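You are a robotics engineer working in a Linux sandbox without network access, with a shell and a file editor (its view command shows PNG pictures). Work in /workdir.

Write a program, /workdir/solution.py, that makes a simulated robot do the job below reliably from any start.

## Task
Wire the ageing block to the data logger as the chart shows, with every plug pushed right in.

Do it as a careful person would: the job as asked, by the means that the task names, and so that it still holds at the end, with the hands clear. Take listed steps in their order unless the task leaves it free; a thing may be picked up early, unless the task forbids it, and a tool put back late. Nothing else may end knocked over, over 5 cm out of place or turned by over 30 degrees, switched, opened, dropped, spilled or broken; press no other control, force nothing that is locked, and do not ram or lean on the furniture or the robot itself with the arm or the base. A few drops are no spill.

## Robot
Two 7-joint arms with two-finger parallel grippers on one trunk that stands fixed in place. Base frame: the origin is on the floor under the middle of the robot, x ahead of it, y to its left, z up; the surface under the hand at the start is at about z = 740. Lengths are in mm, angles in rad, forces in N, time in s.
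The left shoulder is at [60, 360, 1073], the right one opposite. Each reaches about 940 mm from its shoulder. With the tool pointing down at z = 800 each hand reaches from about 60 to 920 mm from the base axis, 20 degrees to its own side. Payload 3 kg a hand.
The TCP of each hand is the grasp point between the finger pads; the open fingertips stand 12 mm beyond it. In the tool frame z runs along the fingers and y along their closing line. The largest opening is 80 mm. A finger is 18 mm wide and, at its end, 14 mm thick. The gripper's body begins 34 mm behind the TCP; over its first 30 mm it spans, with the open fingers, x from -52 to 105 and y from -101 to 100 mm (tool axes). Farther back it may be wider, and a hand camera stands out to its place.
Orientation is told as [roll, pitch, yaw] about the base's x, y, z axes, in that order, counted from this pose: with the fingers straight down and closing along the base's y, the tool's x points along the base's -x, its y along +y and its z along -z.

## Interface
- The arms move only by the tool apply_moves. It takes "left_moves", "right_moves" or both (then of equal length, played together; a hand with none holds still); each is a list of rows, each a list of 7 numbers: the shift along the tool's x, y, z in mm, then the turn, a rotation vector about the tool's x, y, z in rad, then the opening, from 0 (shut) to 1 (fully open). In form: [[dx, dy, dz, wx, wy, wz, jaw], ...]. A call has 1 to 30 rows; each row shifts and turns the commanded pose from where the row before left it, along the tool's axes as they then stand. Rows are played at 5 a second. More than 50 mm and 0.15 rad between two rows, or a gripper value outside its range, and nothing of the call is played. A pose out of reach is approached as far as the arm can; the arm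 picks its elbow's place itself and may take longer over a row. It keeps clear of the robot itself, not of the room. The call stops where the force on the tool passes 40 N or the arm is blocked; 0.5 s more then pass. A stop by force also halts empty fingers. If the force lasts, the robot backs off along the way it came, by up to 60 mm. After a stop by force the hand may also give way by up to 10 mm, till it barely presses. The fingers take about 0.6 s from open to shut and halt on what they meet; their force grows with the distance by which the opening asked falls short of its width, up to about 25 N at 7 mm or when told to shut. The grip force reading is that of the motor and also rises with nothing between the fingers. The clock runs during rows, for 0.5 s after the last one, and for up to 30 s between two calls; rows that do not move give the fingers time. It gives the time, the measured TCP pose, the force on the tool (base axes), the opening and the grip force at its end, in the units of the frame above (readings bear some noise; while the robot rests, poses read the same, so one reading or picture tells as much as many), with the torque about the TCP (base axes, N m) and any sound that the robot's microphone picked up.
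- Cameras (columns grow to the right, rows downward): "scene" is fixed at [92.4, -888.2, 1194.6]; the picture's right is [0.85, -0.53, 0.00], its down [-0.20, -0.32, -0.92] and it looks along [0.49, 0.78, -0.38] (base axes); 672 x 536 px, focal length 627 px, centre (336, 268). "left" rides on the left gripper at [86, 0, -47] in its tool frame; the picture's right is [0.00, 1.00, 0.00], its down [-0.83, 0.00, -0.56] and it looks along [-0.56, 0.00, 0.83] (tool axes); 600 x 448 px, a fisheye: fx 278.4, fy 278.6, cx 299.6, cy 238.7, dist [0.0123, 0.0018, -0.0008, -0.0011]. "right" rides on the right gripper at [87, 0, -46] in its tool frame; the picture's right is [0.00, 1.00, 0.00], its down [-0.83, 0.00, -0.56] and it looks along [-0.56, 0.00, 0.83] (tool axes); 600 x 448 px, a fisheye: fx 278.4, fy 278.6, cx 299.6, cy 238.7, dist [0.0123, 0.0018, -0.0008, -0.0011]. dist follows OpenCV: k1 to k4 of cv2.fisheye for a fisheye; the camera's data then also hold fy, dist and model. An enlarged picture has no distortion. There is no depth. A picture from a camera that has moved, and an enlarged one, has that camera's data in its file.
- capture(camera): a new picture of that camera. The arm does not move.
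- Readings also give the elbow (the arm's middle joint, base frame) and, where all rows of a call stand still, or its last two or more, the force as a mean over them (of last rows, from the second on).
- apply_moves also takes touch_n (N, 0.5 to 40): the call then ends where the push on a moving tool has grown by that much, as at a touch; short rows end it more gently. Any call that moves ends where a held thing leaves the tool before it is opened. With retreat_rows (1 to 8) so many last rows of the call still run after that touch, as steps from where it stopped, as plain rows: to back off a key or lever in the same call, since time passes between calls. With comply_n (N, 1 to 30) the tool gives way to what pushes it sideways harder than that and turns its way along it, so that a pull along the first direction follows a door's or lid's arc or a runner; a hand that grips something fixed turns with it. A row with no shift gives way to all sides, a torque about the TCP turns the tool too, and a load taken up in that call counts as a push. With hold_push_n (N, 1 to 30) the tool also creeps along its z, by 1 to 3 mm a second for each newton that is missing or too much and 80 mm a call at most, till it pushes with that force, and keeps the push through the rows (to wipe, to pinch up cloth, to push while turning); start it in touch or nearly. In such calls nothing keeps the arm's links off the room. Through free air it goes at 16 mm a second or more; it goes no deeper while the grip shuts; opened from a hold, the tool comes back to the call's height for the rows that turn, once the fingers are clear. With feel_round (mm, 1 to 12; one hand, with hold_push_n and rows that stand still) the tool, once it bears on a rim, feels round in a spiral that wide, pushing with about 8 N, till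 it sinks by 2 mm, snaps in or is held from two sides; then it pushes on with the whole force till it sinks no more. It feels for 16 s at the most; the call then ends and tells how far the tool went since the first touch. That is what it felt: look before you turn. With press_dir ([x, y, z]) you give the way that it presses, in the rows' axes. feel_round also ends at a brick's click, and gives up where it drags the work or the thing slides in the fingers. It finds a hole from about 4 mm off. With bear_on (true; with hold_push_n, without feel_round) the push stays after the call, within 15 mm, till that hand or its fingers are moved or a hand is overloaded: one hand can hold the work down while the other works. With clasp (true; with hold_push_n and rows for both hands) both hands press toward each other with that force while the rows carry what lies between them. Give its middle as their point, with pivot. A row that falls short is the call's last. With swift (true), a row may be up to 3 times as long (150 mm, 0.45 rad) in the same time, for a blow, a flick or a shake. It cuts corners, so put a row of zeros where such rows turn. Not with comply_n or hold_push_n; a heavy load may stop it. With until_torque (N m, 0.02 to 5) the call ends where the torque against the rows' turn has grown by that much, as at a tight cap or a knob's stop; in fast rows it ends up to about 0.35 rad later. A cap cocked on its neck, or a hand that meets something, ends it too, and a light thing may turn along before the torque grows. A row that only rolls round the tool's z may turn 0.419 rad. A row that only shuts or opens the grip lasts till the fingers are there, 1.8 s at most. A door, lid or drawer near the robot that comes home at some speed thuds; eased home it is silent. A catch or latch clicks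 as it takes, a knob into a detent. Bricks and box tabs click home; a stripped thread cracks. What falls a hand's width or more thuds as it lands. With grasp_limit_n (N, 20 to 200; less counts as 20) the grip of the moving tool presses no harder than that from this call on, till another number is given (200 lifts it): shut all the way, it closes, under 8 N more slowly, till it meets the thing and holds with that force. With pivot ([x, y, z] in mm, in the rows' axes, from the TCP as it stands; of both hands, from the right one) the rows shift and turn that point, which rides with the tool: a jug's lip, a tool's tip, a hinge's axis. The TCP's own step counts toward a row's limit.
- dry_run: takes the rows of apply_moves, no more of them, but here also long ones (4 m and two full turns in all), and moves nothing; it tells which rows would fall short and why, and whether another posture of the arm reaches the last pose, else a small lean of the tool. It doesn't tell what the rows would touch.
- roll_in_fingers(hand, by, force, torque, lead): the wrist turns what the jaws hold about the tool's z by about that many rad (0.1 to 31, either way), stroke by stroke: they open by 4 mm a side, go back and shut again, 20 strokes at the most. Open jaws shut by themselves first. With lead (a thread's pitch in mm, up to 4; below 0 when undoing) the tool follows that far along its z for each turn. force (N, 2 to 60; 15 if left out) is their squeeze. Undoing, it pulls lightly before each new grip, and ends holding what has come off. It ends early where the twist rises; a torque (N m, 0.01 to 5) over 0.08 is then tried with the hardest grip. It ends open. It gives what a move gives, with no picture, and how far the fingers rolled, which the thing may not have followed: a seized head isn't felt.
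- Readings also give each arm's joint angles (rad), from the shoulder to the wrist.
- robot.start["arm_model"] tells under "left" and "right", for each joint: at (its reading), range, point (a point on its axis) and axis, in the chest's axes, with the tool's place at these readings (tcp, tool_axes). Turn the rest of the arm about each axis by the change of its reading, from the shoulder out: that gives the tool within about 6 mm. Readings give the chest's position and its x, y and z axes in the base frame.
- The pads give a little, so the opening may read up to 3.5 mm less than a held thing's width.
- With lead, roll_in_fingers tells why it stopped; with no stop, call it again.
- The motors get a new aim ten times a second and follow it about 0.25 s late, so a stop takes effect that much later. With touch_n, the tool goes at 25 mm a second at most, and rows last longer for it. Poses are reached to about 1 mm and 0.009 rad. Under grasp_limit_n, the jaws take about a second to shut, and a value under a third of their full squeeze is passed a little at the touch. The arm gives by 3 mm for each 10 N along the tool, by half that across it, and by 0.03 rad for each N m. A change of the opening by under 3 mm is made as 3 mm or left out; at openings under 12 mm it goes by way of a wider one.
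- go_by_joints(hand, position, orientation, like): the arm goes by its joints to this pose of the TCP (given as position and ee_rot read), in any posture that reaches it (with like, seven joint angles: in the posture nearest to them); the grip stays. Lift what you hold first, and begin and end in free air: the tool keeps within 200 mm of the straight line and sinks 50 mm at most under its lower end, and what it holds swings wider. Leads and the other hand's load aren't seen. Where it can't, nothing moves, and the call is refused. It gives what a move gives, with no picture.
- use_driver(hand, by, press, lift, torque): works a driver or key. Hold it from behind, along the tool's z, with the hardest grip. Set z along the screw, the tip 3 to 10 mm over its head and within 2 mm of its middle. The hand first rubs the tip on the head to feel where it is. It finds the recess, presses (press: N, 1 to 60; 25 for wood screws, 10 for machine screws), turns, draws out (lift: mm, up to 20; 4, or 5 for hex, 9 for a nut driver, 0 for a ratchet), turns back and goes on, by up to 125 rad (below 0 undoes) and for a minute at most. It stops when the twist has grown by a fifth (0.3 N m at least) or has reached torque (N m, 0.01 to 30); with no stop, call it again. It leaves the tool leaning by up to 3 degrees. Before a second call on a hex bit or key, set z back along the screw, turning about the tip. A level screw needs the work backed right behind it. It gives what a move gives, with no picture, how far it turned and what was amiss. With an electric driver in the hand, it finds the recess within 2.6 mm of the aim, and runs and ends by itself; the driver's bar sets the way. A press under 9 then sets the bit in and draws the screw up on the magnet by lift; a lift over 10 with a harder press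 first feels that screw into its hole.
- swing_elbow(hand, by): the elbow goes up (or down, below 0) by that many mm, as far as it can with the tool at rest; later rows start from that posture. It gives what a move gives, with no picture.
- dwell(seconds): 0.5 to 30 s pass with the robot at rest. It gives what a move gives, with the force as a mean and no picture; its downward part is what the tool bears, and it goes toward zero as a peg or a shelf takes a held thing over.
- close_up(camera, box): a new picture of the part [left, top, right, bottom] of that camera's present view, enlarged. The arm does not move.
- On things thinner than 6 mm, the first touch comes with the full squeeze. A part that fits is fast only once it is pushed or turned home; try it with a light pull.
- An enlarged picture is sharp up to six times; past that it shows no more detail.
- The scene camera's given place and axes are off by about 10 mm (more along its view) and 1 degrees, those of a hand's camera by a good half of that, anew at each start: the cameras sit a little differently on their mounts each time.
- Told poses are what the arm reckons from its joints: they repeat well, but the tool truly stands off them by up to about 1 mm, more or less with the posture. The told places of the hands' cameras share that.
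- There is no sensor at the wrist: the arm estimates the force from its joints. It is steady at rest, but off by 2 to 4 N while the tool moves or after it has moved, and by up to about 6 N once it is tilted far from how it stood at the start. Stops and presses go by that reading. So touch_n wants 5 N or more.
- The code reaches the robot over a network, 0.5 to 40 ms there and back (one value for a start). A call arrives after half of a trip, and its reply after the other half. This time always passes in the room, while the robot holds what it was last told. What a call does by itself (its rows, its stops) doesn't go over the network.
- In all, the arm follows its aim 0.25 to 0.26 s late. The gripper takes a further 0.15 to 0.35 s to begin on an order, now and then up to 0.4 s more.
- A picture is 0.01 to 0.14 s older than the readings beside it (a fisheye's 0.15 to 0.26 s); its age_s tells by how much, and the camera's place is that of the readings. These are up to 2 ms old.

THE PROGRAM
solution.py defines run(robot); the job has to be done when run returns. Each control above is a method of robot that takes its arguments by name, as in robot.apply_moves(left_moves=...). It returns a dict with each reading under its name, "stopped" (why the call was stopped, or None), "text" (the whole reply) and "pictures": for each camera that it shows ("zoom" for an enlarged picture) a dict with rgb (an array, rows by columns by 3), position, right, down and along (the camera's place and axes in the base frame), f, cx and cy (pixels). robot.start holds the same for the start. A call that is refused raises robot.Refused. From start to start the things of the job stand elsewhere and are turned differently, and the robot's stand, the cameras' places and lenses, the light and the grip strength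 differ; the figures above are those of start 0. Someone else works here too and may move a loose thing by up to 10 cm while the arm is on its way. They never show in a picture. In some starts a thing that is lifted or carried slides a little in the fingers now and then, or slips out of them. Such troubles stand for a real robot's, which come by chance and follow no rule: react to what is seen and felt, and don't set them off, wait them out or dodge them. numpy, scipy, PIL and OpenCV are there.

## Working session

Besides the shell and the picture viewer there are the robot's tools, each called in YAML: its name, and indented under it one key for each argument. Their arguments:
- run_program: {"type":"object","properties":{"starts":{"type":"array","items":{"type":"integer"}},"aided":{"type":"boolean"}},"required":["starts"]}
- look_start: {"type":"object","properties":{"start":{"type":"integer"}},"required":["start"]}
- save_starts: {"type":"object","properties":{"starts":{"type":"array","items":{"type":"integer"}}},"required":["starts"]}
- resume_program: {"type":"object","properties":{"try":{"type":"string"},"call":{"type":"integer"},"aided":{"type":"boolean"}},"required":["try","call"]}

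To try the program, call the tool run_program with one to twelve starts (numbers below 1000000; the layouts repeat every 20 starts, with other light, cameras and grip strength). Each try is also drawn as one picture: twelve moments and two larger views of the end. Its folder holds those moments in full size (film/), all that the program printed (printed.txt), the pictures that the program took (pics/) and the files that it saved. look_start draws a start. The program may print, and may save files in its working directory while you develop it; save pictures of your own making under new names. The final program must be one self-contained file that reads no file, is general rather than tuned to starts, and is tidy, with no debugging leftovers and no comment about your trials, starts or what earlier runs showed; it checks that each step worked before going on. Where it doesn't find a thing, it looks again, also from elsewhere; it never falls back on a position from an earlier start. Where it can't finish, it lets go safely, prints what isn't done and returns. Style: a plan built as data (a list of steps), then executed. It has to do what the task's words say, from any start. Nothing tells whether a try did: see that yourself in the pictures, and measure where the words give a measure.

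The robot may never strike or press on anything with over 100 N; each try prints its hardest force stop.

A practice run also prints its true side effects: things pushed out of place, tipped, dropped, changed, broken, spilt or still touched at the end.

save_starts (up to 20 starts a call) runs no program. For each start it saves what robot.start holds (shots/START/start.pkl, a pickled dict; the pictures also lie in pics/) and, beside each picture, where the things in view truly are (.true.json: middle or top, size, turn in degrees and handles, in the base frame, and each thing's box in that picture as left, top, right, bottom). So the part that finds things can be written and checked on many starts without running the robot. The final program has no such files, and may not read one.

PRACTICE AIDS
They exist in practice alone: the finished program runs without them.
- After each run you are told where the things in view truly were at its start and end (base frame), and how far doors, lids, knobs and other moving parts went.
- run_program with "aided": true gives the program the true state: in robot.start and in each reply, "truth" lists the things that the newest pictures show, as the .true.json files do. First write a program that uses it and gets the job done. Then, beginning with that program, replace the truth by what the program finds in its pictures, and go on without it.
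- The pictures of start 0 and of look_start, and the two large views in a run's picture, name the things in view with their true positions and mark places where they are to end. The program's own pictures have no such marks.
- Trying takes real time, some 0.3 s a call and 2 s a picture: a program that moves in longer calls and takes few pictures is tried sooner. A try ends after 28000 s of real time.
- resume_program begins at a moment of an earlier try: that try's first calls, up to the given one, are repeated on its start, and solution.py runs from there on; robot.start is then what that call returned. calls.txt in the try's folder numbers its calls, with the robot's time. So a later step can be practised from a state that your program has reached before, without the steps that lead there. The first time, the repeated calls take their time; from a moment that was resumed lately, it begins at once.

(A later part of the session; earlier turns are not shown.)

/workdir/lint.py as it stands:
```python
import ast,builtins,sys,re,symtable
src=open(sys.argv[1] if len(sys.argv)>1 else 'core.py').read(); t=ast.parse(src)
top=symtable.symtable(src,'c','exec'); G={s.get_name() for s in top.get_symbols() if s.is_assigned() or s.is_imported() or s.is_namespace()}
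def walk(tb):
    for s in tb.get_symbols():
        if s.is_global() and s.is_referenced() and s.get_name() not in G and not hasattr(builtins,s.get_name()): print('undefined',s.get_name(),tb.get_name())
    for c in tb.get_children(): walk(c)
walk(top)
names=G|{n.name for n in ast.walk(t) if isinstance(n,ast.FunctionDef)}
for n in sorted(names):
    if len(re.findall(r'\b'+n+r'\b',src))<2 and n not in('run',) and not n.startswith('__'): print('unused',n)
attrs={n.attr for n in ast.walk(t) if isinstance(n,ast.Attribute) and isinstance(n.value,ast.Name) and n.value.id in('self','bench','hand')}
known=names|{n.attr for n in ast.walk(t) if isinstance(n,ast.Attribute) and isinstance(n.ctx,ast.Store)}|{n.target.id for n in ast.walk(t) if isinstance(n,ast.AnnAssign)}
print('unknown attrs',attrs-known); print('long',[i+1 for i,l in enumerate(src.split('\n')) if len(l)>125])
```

run_program:
  starts: [124,125,126,128,129,131,132,133,134,136,138,139]

```text
start 124: the program ran to its end; ended at 806 s after 417 calls; force stops 1, the hardest at 40 N; side effects: none; picture: runs/053_start124/film.png
truly, at the start (base frame, mm): red lead middle [654.0, -289.0, 742.0]; red plug middle [798.0, -296.0, 746.0], turned -110.0 degrees; red plug middle [781.0, -343.0, 746.0], turned -110.0 degrees; yellow lead middle [601.0, 388.0, 742.0]; yellow plug middle [731.0, 442.0, 746.0], turned -78.0 degrees; yellow plug middle [742.0, 393.0, 746.0], turned -78.0 degrees; green lead middle [567.0, -2.0, 742.0]; green plug middle [555.0, -146.0, 746.0], turned 155.0 degrees; green plug middle [510.0, -125.0, 746.0], turned 155.0 degrees; blue lead middle [457.0, 242.0, 742.0]; blue plug middle [576.0, 318.0, 746.0], turned -67.0 degrees; blue plug middle [595.0, 272.0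, 746.0], turned -67.0 degrees; black lead middle [523.0, -399.0, 742.0]; black plug middle [663.0, -413.0, 746.0], turned -106.0 degrees; black plug middle [650.0, -461.0, 746.0], turned -106.0 degrees; data logger middle [688.0, -139.0, 790.0], turned -95.0 degrees
truly, at the end (base frame, mm): red lead middle [510.0, 34.0, 765.0]; red plug middle [578.0, 176.0, 785.0], turned -83.0 degrees; red plug middle [603.0, -99.0, 785.0], turned -87.0 degrees; yellow lead middle [481.0, 32.0, 763.0]; yellow plug middle [601.0, -59.0, 785.0], turned -87.0 degrees; yellow plug middle [583.0, 136.0, 785.0], turned -82.0 degrees; green lead middle [483.0, -53.0, 755.0]; green plug middle [589.0, 96.0, 785.0], turned -82.0 degrees; green plug middle [606.0, -179.0, 785.0], turned -87.0 degrees; blue lead middle [516.0, -90.0, 765.0]; blue plug middle [594.0, 57.0, 785.0], turned -82.0 degrees; blue plug middle [608.0, -218.0, 785.0], turned -88.0 degrees; black lead middle [484.0, -75.0, 763.0]; black plug middle [605.0, -138.0, 785.0], turned -87.0 degrees; black plug middle [599.0, 17.0, 785.0], turned -83.0 degrees
10

start 125: the program ran to its end; ended at 574 s after 297 calls; force stops 0; side effects: none; picture: runs/053_start125/film.png
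truly, at the start (base frame, mm): red lead middle [621.0, -279.0, 742.0]; red plug middle [762.0, -275.0, 746.0], turned -98.0 degrees; red plug middle [755.0, -324.0, 746.0], turned -98.0 degrees; yellow lead middle [482.0, 355.0, 744.0]; yellow plug middle [583.0, 451.0, 746.0], turned -55.0 degrees; yellow plug middle [613.0, 411.0, 746.0], turned -55.0 degrees; green lead middle [554.0, -36.0, 742.0]; green plug middle [492.0, -163.0, 746.0], turned 144.0 degrees; green plug middle [452.0, -133.0, 746.0], turned 144.0 degrees; blue lead middle [441.0, 358.0, 743.0]; blue plug middle [573.0, 312.0, 747.0], turned -119.0 degrees; blue plug middle [552.0, 270.0, 746.0], turned -121.0 degrees; black lead middle [486.0, -324.0, 742.0]; black plug middle [627.0, -321.0, 746.0], turned -99.0 degrees; black plug middle [619.0, -371.0, 746.0], turned -99.0 degrees; ageing block middle [693.0, 152.0, 800.0], turned -93.0 degrees
truly, at the end (base frame, mm): red lead middle [531.0, 99.0, 768.0]; red plug middle [624.0, 235.0, 785.0], turned 87.0 degrees; red plug middle [603.0, -49.0, 785.0], turned -94.0 degrees; yellow lead middle [504.0, 102.0, 765.0]; yellow plug middle [605.0, -9.0, 785.0], turned -93.0 degrees; yellow plug middle [623.0, 195.0, 785.0], turned -93.0 degrees; green lead middle [538.0, 37.0, 762.0]; green plug middle [597.0, -129.0, 785.0], turned -95.0 degrees; green plug middle [621.0, 155.0, 785.0], turned -93.0 degrees; blue lead middle [516.0, -18.0, 761.0]; blue plug middle [594.0, -168.0, 785.0], turned -96.0 degrees; blue plug middle [618.0, 115.0, 785.0], turned -93.0 degrees; black lead middle [489.0, 1.0, 763.0]; black plug middle [600.0, -89.0, 785.0], turned -95.0 degrees; black plug middle [617.0, 76.0, 785.0], turned -93.0 degrees
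10

start 126: the program ran to its end; ended at 950 s after 518 calls; force stops 1, the hardest at 40 N; side effects: none; picture: runs/053_start126/film.png
truly, at the start (base frame, mm): red lead middle [548.0, -290.0, 742.0]; red plug middle [682.0, -245.0, 746.0], turned -82.0 degrees; red plug middle [689.0, -295.0, 746.0], turned -82.0 degrees; yellow lead middle [523.0, 515.0, 742.0]; yellow plug middle [662.0, 493.0, 746.0], turned -110.0 degrees; yellow plug middle [646.0, 445.0, 746.0], turned -110.0 degrees; green lead middle [605.0, 32.0, 742.0]; green plug middle [555.0, -100.0, 746.0], turned 149.0 degrees; green plug middle [512.0, -75.0, 746.0], turned 149.0 degrees; blue lead middle [604.0, 355.0, 742.0]; blue plug middle [745.0, 345.0, 746.0], turned -104.0 degrees; blue plug middle [733.0, 297.0, 746.0], turned -104.0 degrees; black lead middle [697.0, -363.0, 742.0]; black plug middle [789.0, -256.0, 746.0], turned -51.0 degrees; black plug middle [821.0, -295.0, 746.0], turned -51.0 degrees; ageing block middle [729.0, 148.0, 800.0], turned -84.0 degrees
truly, at the end (base frame, mm): red lead middle [598.0, 50.0, 769.0]; red plug middle [739.0, -77.0, 785.0], turned -80.0 degrees; red plug middle [648.0, 220.0, 785.0], turned -84.0 degrees; yellow lead middle [586.0, 45.0, 772.0]; yellow plug middle [733.0, -38.0, 785.0], turned -79.0 degrees; yellow plug middle [652.0, 180.0, 785.0], turned -84.0 degrees; green lead middle [627.0, -25.0, 762.0]; green plug middle [751.0, -155.0, 785.0], turned -83.0 degrees; green plug middle [656.0, 140.0, 785.0], turned -82.0 degrees; blue lead middle [635.0, -69.0, 766.0]; blue plug middle [661.0, 100.0, 785.0], turned -84.0 degrees; blue plug middle [757.0, -195.0, 785.0], turned -82.0 degrees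; black lead middle [599.0, -52.0, 766.0]; black plug middle [665.0, 60.0, 785.0], turned -84.0 degrees; black plug middle [744.0, -116.0, 785.0], turned -81.0 degrees
10

start 128: the program ran to its end; ended at 878 s after 454 calls; force stops 1, the hardest at 40 N; side effects: none; picture: runs/053_start128/film.png
truly, at the start (base frame, mm): red lead middle [638.0, -279.0, 744.0]; red plug middle [778.0, -246.0, 746.0], turned -91.0 degrees; red plug middle [775.0, -297.0, 746.0], turned -87.0 degrees; yellow lead middle [610.0, 454.0, 742.0]; yellow plug middle [750.0, 463.0, 746.0], turned -96.0 degrees; yellow plug middle [745.0, 414.0, 746.0], turned -96.0 degrees; green lead middle [581.0, 149.0, 742.0]; green plug middle [606.0, 6.0, 746.0], turned -177.0 degrees; green plug middle [557.0, 16.0, 746.0], turned -179.0 degrees; blue lead middle [537.0, 227.0, 743.0]; blue plug middle [672.0, 260.0, 746.0], turned -95.0 degrees; blue plug middle [679.0, 204.0, 747.0], turned -82.0 degrees; black lead middle [565.0, -283.0, 744.0]; black plug middle [698.0, -328.0, 747.0], turned -119.0 degrees; black plug middle [676.0, -369.0, 746.0], turned -120.0 degrees; ageing block middle [808.0, 150.0, 800.0], turned -77.0 degrees
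truly, at the end (base frame, mm): red lead middle [660.0, 33.0, 778.0]; red plug middle [720.0, -103.0, 785.0], turned -82.0 degrees; red plug middle [718.0, 211.0, 785.0], turned 104.0 degrees; yellow lead middle [615.0, 44.0, 766.0]; yellow plug middle [714.0, -63.0, 785.0], turned -82.0 degrees; yellow plug middle [728.0, 172.0, 785.0], turned -76.0 degrees; green lead middle [638.0, -26.0, 761.0]; green plug middle [737.0, 133.0, 785.0], turned -77.0 degrees; green plug middle [730.0, -182.0, 785.0], turned -83.0 degrees; blue lead middle [665.0, -64.0, 768.0]; blue plug middle [735.0, -221.0, 785.0], turned -84.0 degrees; blue plug middle [746.0, 94.0, 785.0], turned -77.0 degrees; black lead middle [654.0, -55.0, 771.0]; black plug middle [725.0, -143.0, 785.0], turned -83.0 degrees; black plug middle [755.0, 56.0, 785.0], turned -77.0 degrees
10

start 129: the program ran to its end; ended at 766 s after 427 calls; force stops 2, the hardest at 40 N; side effects: none; picture: runs/053_start129/film.png
truly, at the start (base frame, mm): red lead middle [663.0, -335.0, 742.0]; red plug middle [804.0, -323.0, 746.0], turned -96.0 degrees; red plug middle [799.0, -373.0, 746.0], turned -96.0 degrees; yellow lead middle [565.0, 365.0, 742.0]; yellow plug middle [692.0, 426.0, 746.0], turned -74.0 degrees; yellow plug middle [705.0, 378.0, 746.0], turned -75.0 degrees; green lead middle [588.0, 28.0, 742.0]; green plug middle [618.0, -110.0, 746.0], turned -178.0 degrees; green plug middle [568.0, -111.0, 746.0], turned -178.0 degrees; blue lead middle [463.0, 257.0, 741.0]; blue plug middle [591.0, 317.0, 746.0], turned -75.0 degrees; blue plug middle [604.0, 268.0, 746.0], turned -75.0 degrees; black lead middle [457.0, -395.0, 741.0]; black plug middle [597.0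, -375.0, 746.0], turned -92.0 degrees; black plug middle [595.0, -425.0, 746.0], turned -92.0 degrees; data logger middle [736.0, -138.0, 790.0], turned -89.0 degrees
truly, at the end (base frame, mm): red lead middle [590.0, 21.0, 772.0]; red plug middle [676.0, 171.0, 785.0], turned -85.0 degrees; red plug middle [690.0, -96.0, 785.0], turned -89.0 degrees; yellow lead middle [573.0, 33.0, 761.0]; yellow plug middle [690.0, -56.0, 785.0], turned -89.0 degrees; yellow plug middle [679.0, 131.0, 785.0], turned -85.0 degrees; green lead middle [568.0, -45.0, 759.0]; green plug middle [682.0, 91.0, 785.0], turned -86.0 degrees; green plug middle [691.0, -176.0, 785.0], turned -90.0 degrees; blue lead middle [591.0, -85.0, 764.0]; blue plug middle [691.0, -216.0, 785.0], turned -90.0 degrees; blue plug middle [684.0, 51.0, 785.0], turned -86.0 degrees; black lead middle [570.0, -57.0, 767.0]; black plug middle [691.0, -136.0, 785.0], turned -90.0 degrees; black plug middle [687.0, 11.0, 785.0], turned -86.0 degrees
10

start 131: the program ran to its end; ended at 830 s after 447 calls; force stops 0; side effects: none; picture: runs/053_start131/film.png
truly, at the start (base frame, mm): red lead middle [533.0, -304.0, 742.0]; red plug middle [664.0, -251.0, 746.0], turned -78.0 degrees; red plug middle [674.0, -300.0, 746.0], turned -78.0 degrees; yellow lead middle [763.0, 317.0, 743.0]; yellow plug middle [906.0, 301.0, 746.0], turned -102.0 degrees; yellow plug middle [886.0, 254.0, 746.0], turned -104.0 degrees; green lead middle [625.0, -10.0, 742.0]; green plug middle [670.0, -144.0, 746.0], turned -172.0 degrees; green plug middle [620.0, -151.0, 746.0], turned -172.0 degrees; blue lead middle [626.0, 270.0, 742.0]; blue plug middle [761.0, 314.0, 746.0],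 turned -84.0 degrees; blue plug middle [766.0, 264.0, 746.0], turned -83.0 degrees; black lead middle [731.0, -522.0, 742.0]; black plug middle [832.0, -424.0, 746.0], turned -56.0 degrees; black plug middle [860.0, -466.0, 746.0], turned -56.0 degrees; data logger middle [827.0, -142.0, 790.0], turned -92.0 degrees
truly, at the end (base frame, mm): red lead middle [634.0, 15.0, 768.0]; red plug middle [762.0, -132.0, 785.0], turned -87.0 degrees; red plug middle [699.0, 178.0, 785.0], turned -92.0 degrees; yellow lead middle [635.0, 10.0, 768.0]; yellow plug middle [698.0, 138.0, 785.0], turned 89.0 degrees; yellow plug middle [760.0, -93.0, 785.0], turned 93.0 degrees; green lead middle [656.0, -66.0, 762.0]; green plug middle [766.0, -213.0, 785.0], turned -86.0 degrees; green plug middle [697.0, 98.0, 785.0], turned -91.0 degrees; blue lead middle [661.0, -109.0, 759.0]; blue plug middle [696.0, 58.0, 785.0], turned -92.0 degrees; blue plug middle [768.0, -252.0, 785.0], turned -89.0 degrees; black lead middle [623.0, -99.0, 763.0]; black plug middle [764.0, -173.0, 785.0], turned -87.0 degrees; black plug middle [695.0, 18.0, 785.0], turned -92.0 degrees
10

start 132: the program ran to its end; ended at 591 s after 321 calls; force stops 1, the hardest at 40 N; side effects: none; picture: runs/053_start132/film.png
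truly, at the start (base frame, mm): red lead middle [413.0, -392.0, 742.0]; red plug middle [521.0, -302.0, 746.0], turned -60.0 degrees; red plug middle [546.0, -345.0, 746.0], turned -60.0 degrees; yellow lead middle [587.0, 338.0, 742.0]; yellow plug middle [727.0, 348.0, 746.0], turned -96.0 degrees; yellow plug middle [722.0, 298.0, 746.0], turned -96.0 degrees; green lead middle [420.0, -48.0, 742.0]; green plug middle [468.0, -181.0, 746.0], turned -170.0 degrees; green plug middle [419.0, -190.0, 746.0], turned -170.0 degrees; blue lead middle [361.0, 188.0, 741.0]; blue plug middle [499.0, 215.0, 746.0], turned -89.0 degrees; blue plug middle [500.0, 165.0, 746.0], turned -89.0 degrees; black lead middle [603.0, -401.0, 742.0]; black plug middle [742.0, -376.0, 746.0], turned -90.0 degrees; black plug middle [742.0, -426.0, 746.0], turned -90.0 degrees; wiring chart middle [831.0, 30.0, 936.0], turned -91.0 degrees
truly, at the end (base frame, mm): red lead middle [464.0, -24.0, 766.0]; red plug middle [573.0, -156.0, 785.0], turned -86.0 degrees; red plug middle [540.0, 127.0, 785.0], turned -84.0 degrees; yellow lead middle [445.0, -28.0, 770.0]; yellow plug middle [571.0, -116.0, 785.0], turned -87.0 degrees; yellow plug middle [545.0, 87.0, 785.0], turned -83.0 degrees; green lead middle [449.0, -104.0, 758.0]; green plug middle [549.0, 48.0, 785.0], turned -84.0 degrees; green plug middle [577.0, -235.0, 785.0], turned -88.0 degrees; blue lead middle [473.0, -141.0, 765.0]; blue plug middle [579.0, -276.0, 785.0], turned -87.0 degrees; blue plug middle [554.0, 8.0, 785.0], turned -84.0 degrees; black lead middle [450.0, -120.0, 774.0]; black plug middle [559.0, -32.0, 785.0], turned 97.0 degrees; black plug middle [575.0, -196.0, 785.0], turned -87.0 degrees
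10

start 133: the program ran to its end; ended at 550 s after 302 calls; force stops 0; side effects: none; picture: runs/053_start133/film.png
truly, at the start (base frame, mm): red lead middle [487.0, -306.0, 742.0]; red plug middle [629.0, -305.0, 746.0], turned -100.0 degrees; red plug middle [620.0, -354.0, 746.0], turned -100.0 degrees; yellow lead middle [521.0, 243.0, 742.0]; yellow plug middle [652.0, 295.0, 746.0], turned -79.0 degrees; yellow plug middle [662.0, 246.0, 746.0], turned -79.0 degrees; green lead middle [562.0, -112.0, 742.0]; green plug middle [555.0, -253.0, 746.0], turned 167.0 degrees; green plug middle [506.0, -242.0, 746.0], turned 167.0 degrees; blue lead middle [689.0, 139.0, 742.0]; blue plug middle [823.0, 185.0, 746.0], turned -81.0 degrees; blue plug middle [830.0, 135.0, 746.0], turned -81.0 degrees; black lead middle [497.0, -457.0, 742.0]; black plug middle [637.0, -474.0, 746.0], turned -107.0 degrees; black plug middle [622.0, -522.0, 746.0], turned -107.0 degrees; ageing block middle [780.0, -10.0, 800.0], turned -92.0 degrees
truly, at the end (base frame, mm): red lead middle [605.0, -57.0, 763.0]; red plug middle [697.0, -197.0, 785.0], turned -96.0 degrees; red plug middle [710.0, 72.0, 785.0], turned -92.0 degrees; yellow lead middle [590.0, -56.0, 763.0]; yellow plug middle [701.0, -158.0, 785.0], turned -96.0 degrees; yellow plug middle [709.0, 32.0, 785.0], turned -92.0 degrees; green lead middle [580.0, -134.0, 757.0]; green plug middle [707.0, -8.0, 785.0], turned -93.0 degrees; green plug middle [688.0, -277.0, 785.0], turned -96.0 degrees; blue lead middle [599.0, -173.0, 765.0]; blue plug middle [683.0, -316.0, 785.0], turned -97.0 degrees; blue plug middle [706.0, -48.0, 785.0], turned -92.0 degrees; black lead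 middle [575.0, -156.0, 764.0]; black plug middle [692.0, -237.0, 785.0], turned -96.0 degrees; black plug middle [704.0, -88.0, 785.0], turned -92.0 degrees
10

start 134: the program ran to its end; ended at 602 s after 321 calls; force stops 0; side effects: none; picture: runs/053_start134/film.png
truly, at the start (base frame, mm): red lead middle [373.0, -272.0, 742.0]; red plug middle [510.0, -310.0, 746.0], turned -116.0 degrees; red plug middle [488.0, -355.0, 746.0], turned -116.0 degrees; yellow lead middle [571.0, 376.0, 742.0]; yellow plug middle [712.0, 377.0, 746.0], turned -100.0 degrees; yellow plug middle [704.0, 328.0, 746.0], turned -100.0 degrees; green lead middle [463.0, -103.0, 742.0]; green plug middle [480.0, -243.0, 746.0], turned 177.0 degrees; green plug middle [430.0, -240.0, 746.0], turned 177.0 degrees; blue lead middle [343.0, 74.0, 742.0]; blue plug middle [449.0, 168.0, 746.0], turned -58.0 degrees; blue plug middle [475.0, 126.0, 746.0], turned -59.0 degrees; black lead middle [419.0, -508.0, 742.0]; black plug middle [548.0, -449.0, 746.0], turned -75.0 degrees; black plug middle [560.0, -498.0, 746.0], turned -76.0 degrees; data logger middle [641.0, -197.0, 790.0], turned -96.0 degrees
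truly, at the end (base frame, mm): red lead middle [492.0, 2.0, 767.0]; red plug middle [572.0, 136.0, 785.0], turned -97.0 degrees; red plug middle [553.0, -155.0, 785.0], turned -89.0 degrees; yellow lead middle [451.0, -3.0, 764.0]; yellow plug middle [552.0, -116.0, 785.0], turned -88.0 degrees; yellow plug middle [567.0, 96.0, 785.0], turned -97.0 degrees; green lead middle [473.0, -87.0, 761.0]; green plug middle [555.0, -235.0, 785.0], turned -89.0 degrees; green plug middle [561.0, 56.0, 785.0], turned -97.0 degrees; blue lead middle [467.0, -125.0, 765.0]; blue plug middle [555.0, -275.0, 785.0], turned -89.0 degrees; blue plug middle [556.0, 17.0, 785.0], turned -97.0 degrees; black lead middle [434.0, -110.0, 763.0]; black plug middle [554.0, -195.0, 785.0], turned -89.0 degrees; black plug middle [551.0, -22.0, 785.0], turned -98.0 degrees; data logger middle [627.0, -194.0, 790.0], turned -89.0 degrees
10

start 136: the program ran to its end; ended at 837 s after 430 calls; force stops 4, the hardest at 42 N; side effects: none; picture: runs/053_start136/film.png
truly, at the start (base frame, mm): red lead middle [334.0, -247.0, 742.0]; red plug middle [467.0, -200.0, 746.0], turned -81.0 degrees; red plug middle [475.0, -249.0, 746.0], turned -81.0 degrees; yellow lead middle [512.0, 455.0, 742.0]; yellow plug middle [653.0, 458.0, 746.0], turned -99.0 degrees; yellow plug middle [645.0, 408.0, 746.0], turned -99.0 degrees; green lead middle [417.0, 178.0, 742.0]; green plug middle [431.0, 37.0, 746.0], turned 175.0 degrees; green plug middle [381.0, 41.0, 746.0], turned 175.0 degrees; blue lead middle [567.0, 317.0, 742.0]; blue plug middle [702.0, 359.0, 746.0], turned -83.0 degrees; blue plug middle [708.0, 310.0, 746.0], turned -83.0 degrees; black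 lead middle [428.0, -330.0, 742.0]; black plug middle [566.0, -361.0, 746.0], turned -113.0 degrees; black plug middle [546.0, -407.0, 746.0], turned -113.0 degrees; data logger middle [582.0, -94.0, 790.0], turned -93.0 degrees
truly, at the end (base frame, mm): red lead middle [436.0, 76.0, 763.0]; red plug middle [543.0, -55.0, 785.0], turned -92.0 degrees; red plug middle [523.0, 216.0, 785.0], turned -85.0 degrees; yellow lead middle [420.0, 75.0, 763.0]; yellow plug middle [544.0, -15.0, 785.0], turned -92.0 degrees; yellow plug middle [526.0, 176.0, 785.0], turned -85.0 degrees; green lead middle [418.0, -5.0, 757.0]; green plug middle [530.0, 136.0, 785.0], turned -85.0 degrees; green plug middle [540.0, -135.0, 785.0], turned -91.0 degrees; blue lead middle [439.0, -41.0, 763.0]; blue plug middle [539.0, -175.0, 785.0], turned -92.0 degrees; blue plug middle [533.0, 96.0, 785.0], turned -85.0 degrees; black lead middle [418.0, -29.0, 762.0]; black plug middle [542.0, -95.0, 785.0], turned -92.0 degrees; black plug middle [536.0, 57.0, 785.0], turned -85.0 degrees
10

start 138: the program ran to its end; ended at 1009 s after 558 calls; force stops 1, the hardest at 40 N; side effects: none; picture: runs/053_start138/film.png
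truly, at the start (base frame, mm): red lead middle [331.0, -262.0, 742.0]; red plug middle [469.0, -289.0, 746.0], turned -111.0 degrees; red plug middle [451.0, -335.0, 746.0], turned -111.0 degrees; yellow lead middle [534.0, 306.0, 742.0]; yellow plug middle [655.0, 324.0, 746.0], turned -67.0 degrees; yellow plug middle [675.0, 277.0, 746.0], turned -67.0 degrees; green lead middle [426.0, -2.0, 742.0]; green plug middle [459.0, -139.0, 746.0], turned -177.0 degrees; green plug middle [409.0, -142.0, 746.0], turned -177.0 degrees; blue lead middle [394.0, 248.0, 742.0]; blue plug middle [532.0, 279.0, 746.0], turned -88.0 degrees; blue plug middle [534.0, 229.0, 746.0], turned -88.0 degrees; black lead middle [544.0, -373.0, 742.0]; black plug middle [665.0, -300.0, 746.0], turned -69.0 degrees; black plug middle [683.0, -347.0, 746.0], turned -69.0 degrees; ageing block middle [553.0, 91.0, 800.0], turned -87.0 degrees
truly, at the end (base frame, mm): red lead middle [395.0, -3.0, 763.0]; red plug middle [511.0, -119.0, 785.0], turned -77.0 degrees; red plug middle [476.0, 167.0, 785.0], turned -87.0 degrees; yellow lead middle [387.0, 15.0, 772.0]; yellow plug middle [478.0, 127.0, 785.0], turned -87.0 degrees; yellow plug middle [503.0, -79.0, 785.0], turned -78.0 degrees; green lead middle [424.0, -67.0, 760.0]; green plug middle [528.0, -197.0, 785.0], turned -78.0 degrees; green plug middle [480.0, 87.0, 785.0], turned -87.0 degrees; blue lead middle [429.0, -103.0, 770.0]; blue plug middle [481.0, 47.0, 785.0], turned -87.0 degrees; blue plug middle [536.0, -236.0, 785.0], turned -78.0 degrees; black lead middle [397.0, -90.0, 761.0]; black plug middle [484.0, 7.0, 785.0], turned -87.0 degrees; black plug middle [519.0, -158.0, 785.0], turned -78.0 degrees
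10

start 139: the program ran to its end; ended at 801 s after 408 calls; force stops 3, the hardest at 40 N; side effects: none; picture: runs/053_start139/film.png
truly, at the start (base frame, mm): red lead middle [423.0, -350.0, 743.0]; red plug middle [563.0, -361.0, 746.0], turned -105.0 degrees; red plug middle [550.0, -410.0, 746.0], turned -105.0 degrees; yellow lead middle [372.0, 400.0, 742.0]; yellow plug middle [505.0, 353.0, 746.0], turned -120.0 degrees; yellow plug middle [481.0, 310.0, 746.0], turned -120.0 degrees; green lead middle [422.0, -141.0, 742.0]; green plug middle [464.0, -275.0, 746.0], turned -173.0 degrees; green plug middle [415.0, -282.0, 746.0], turned -173.0 degrees; blue lead middle [459.0, 250.0, 742.0]; blue plug middle [599.0, 269.0, 746.0], turned -93.0 degrees; blue plug middle [597.0, 219.0, 746.0], turned -93.0 degrees; black lead middle [548.0, -350.0, 742.0]; black plug middle [690.0, -351.0, 746.0], turned -100.0 degrees; black plug middle [681.0, -400.0, 746.0], turned -100.0 degrees; ageing block middle [677.0, 44.0, 800.0], turned -97.0 degrees
truly, at the end (base frame, mm): red lead middle [511.0, 2.0, 766.0]; red plug middle [616.0, 132.0, 785.0], turned -96.0 degrees; red plug middle [583.0, -144.0, 785.0], turned -94.0 degrees; yellow lead middle [487.0, 7.0, 764.0]; yellow plug middle [585.0, -104.0, 785.0], turned -93.0 degrees; yellow plug middle [611.0, 92.0, 785.0], turned -97.0 degrees; green lead middle [478.0, -73.0, 756.0]; green plug middle [606.0, 53.0, 785.0], turned -97.0 degrees; green plug middle [577.0, -224.0, 785.0], turned -94.0 degrees; blue lead middle [500.0, -119.0, 761.0]; blue plug middle [574.0, -263.0, 785.0], turned -94.0 degrees; blue plug middle [601.0, 13.0, 785.0], turned -97.0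 degrees; black lead middle [502.0, -66.0, 759.0]; black plug middle [596.0, -26.0, 785.0], turned -98.0 degrees; black plug middle [580.0, -184.0, 785.0], turned -94.0 degrees
10
```

```bash
cd /workdir; ./sm2 053
```

```text
start124  4:greC=pdpo 5:gre4=po 6:bluD=po 7:blu5=pdpoF 8:red2=npoLo 9:redA=pdpdpdpoLo 10:bla3=po 11:blaE=po 12:yelB=po 13:yel1=npo 14:rest= 15:insp= 16:with= | 12345ABCDE strayed 16 real 1759
start125  4:greC=po 5:gre4=pdpHo 6:bluD=po 7:blu5=po 8:red2=po 9:redA=pdpo 10:yelB=po 11:yel1=po 12:bla3=po 13:blaE=po 14:rest= 15:insp= 16:with= | 12345ABCDE strayed 3 real 1192
start126  4:greC=po 5:gre4=po!A.rpo 6:red2=npo 7:redA=pdpoFLo 8:bla3=pdpo 9:blaE=upo!A.rpo 10:bluD=pdpo 11:blu5=pdpoLoo 12:yelB=po 13:yel1=npoLoo 14:rest=n 15:insp= 16:with= | 12345ABCDE strayed 37 real 1961
      A the left arm stopped: stopped in row  (left hand): the held thing left the tool; the comma
start128  4:greC=po 5:gre4=po 6:bluD=npo 7:blu5=pdpo 8:red2=upoLo 9:redA=pdp!A.rupHo 10:bla3=updpo 11:blaE=nnpo 12:yelB=po 13:yel1=poF 14:rest=n 15:insp= 16:with= | 12345ABCDE strayed 33 real 1873
      A the fingers shut to  mm, not as on the  plug that was seen
start129  4:greC=pdpo 5:gre4=pdpo 6:bluD=nFnFnpo 7:blu5=pdpo 8:red2=po 9:redA=p!A.r!B.rpd!C.r# 10:bla3=po 11:blaE=po 12:yelB=po 13:yel1=po 14:rest= 15:insp= 16:redA=pdpoLo 17:rest= 18:insp= 19:with= | 12345ABCDE strayed 28 real 1614
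      A the fingers met something above the  plug
      B the  lead lies where the hands get at neither plug nor cord
      C the right arm stopped: stopped in row  (right hand): the held thing left the tool; the com
start131  4:greC=po 5:gre4=pdpo 6:red2=npo 7:redA=pdpo 8:yelB=pdpHo 9:yel1=nupdpdpdpo 10:bluD=pdpo 11:blu5=pdpo 12:bla3=po 13:blaE=po 14:rest=n 15:insp= 16:with= | 12345ABCDE strayed 30 real 1532
start132  4:greC=po 5:gre4=po 6:bluD=po 7:blu5=pdpoF 8:red2=npo 9:redA=pdpo 10:bla3=po 11:blaE=pdpo 12:yelB=po 13:yel1=po 14:rest= 15:insp= 16:with= | 12345ABCDE strayed 17 real 1202
start133  4:greC=po 5:gre4=pdpo 6:red2=po 7:redA=po 8:bluD=nupo 9:blu5=pdpo 10:yelB=po 11:yel1=po 12:bla3=po 13:blaE=po 14:rest= 15:insp= 16:with= | 12345ABCDE strayed 9 real 1138
start134  4:greC=po 5:gre4=po 6:bluD=po 7:blu5=po 8:red2=npo 9:redA=p!A.rupdpo 10:bla3=po 11:blaE=po 12:yelB=po 13:yel1=po 14:rest= 15:insp= 16:with= | 12345ABCDE strayed 17 real 1208
      A the fingers met something above the  plug
start136  4:greC=poFLo 5:gre4=po 6:red2=po 7:redA=pdpdpoFLo 8:bluD=nFpdpo 9:blu5=pdpo 10:bla3=po 11:blaE=npo 12:yelB=po 13:yel1=poFLo 14:rest= 15:insp= 16:with= | 12345ABCDE strayed 32 real 1809
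start138  4:greC=po 5:gre4=pdpo 6:bla3=pd!A.rdpdpoFLo 7:blaE=up!B.rupo 8:red2=nnupo 9:redA=po 10:bluD=pdpo 11:blu5=pdpdpHo 12:yelB=po 13:yel1=po 14:rest= 15:insp= 16:with= | 12345ABCDE strayed 31 real 1955
      A the right arm stopped: it fell short
      B the  plug is no longer where it was seen
start139  4:greC=po 5:gre4=po 6:bluD=nFnpo 7:blu5=poF 8:bla3=pdpoF 9:blaE=pd!A.rpdpoLo 10:red2=pdpo 11:redA=p!B.rupo 12:yelB=po 13:yel1=po 14:rest= 15:insp= 16:with= | 12345ABCDE strayed 10 real 1773
      A the right arm stopped: stopped in row  (right hand): the held thing left the tool; the com
      B the fingers met something above the  plug
```

```bash
cd /workdir && python -c "import dv" && python lint.py && wc -l core.py && cat solution.py && ls
```

```text
unknown attrs set()
long []
1945 core.py
import sys; sys.path.insert(0,'/workdir')
from devrun import dev
def run(robot): dev(robot,patience=2000,limit=2700)
__pycache__
aid1.py
ba0.py
cam.py
core.py
data
det.pkl
det2.pkl
devlib.py
devrun.py
dv.py
e1.py
ed.py
fake.py
lay.py
lays.py
lf
lg
lgn
lint.py
mont.py
obs.pkl
ov.py
ov2.py
p1.py
p2.py
p3.py
p4.py
p5.py
pics
prof.py
rec.py
replay.py
rp.py
runs
shots
sm
sm2
solution.py
src
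src_old2
src_old3
src_old4
src_old5
src_old6
src_old7
start0
t1.py
t10.py
t11.py
t12.py
t13.py
t14.py
t15.py
t16.py
t17.py
t18.py
t19.py
t2.py
t20.py
t21.py
t22.py
t23.py
t24.py
t25.py
t26.py
t27.py
t28.py
t29.py
t3.py
t30.py
t31.py
t32.py
t33.py
t34.py
t35.py
t36.py
t37.py
t38.py
t39.py
t4.py
t40.py
t41.py
t42.py
t43.py
t44.py
t45.py
t46.py
t47.py
t48.py
t49.py
t5.py
t50.py
t51.py
t6.py
t7.py
t8.py
t9.py
v
x0.npy
x1.py
zooms.pkl
```

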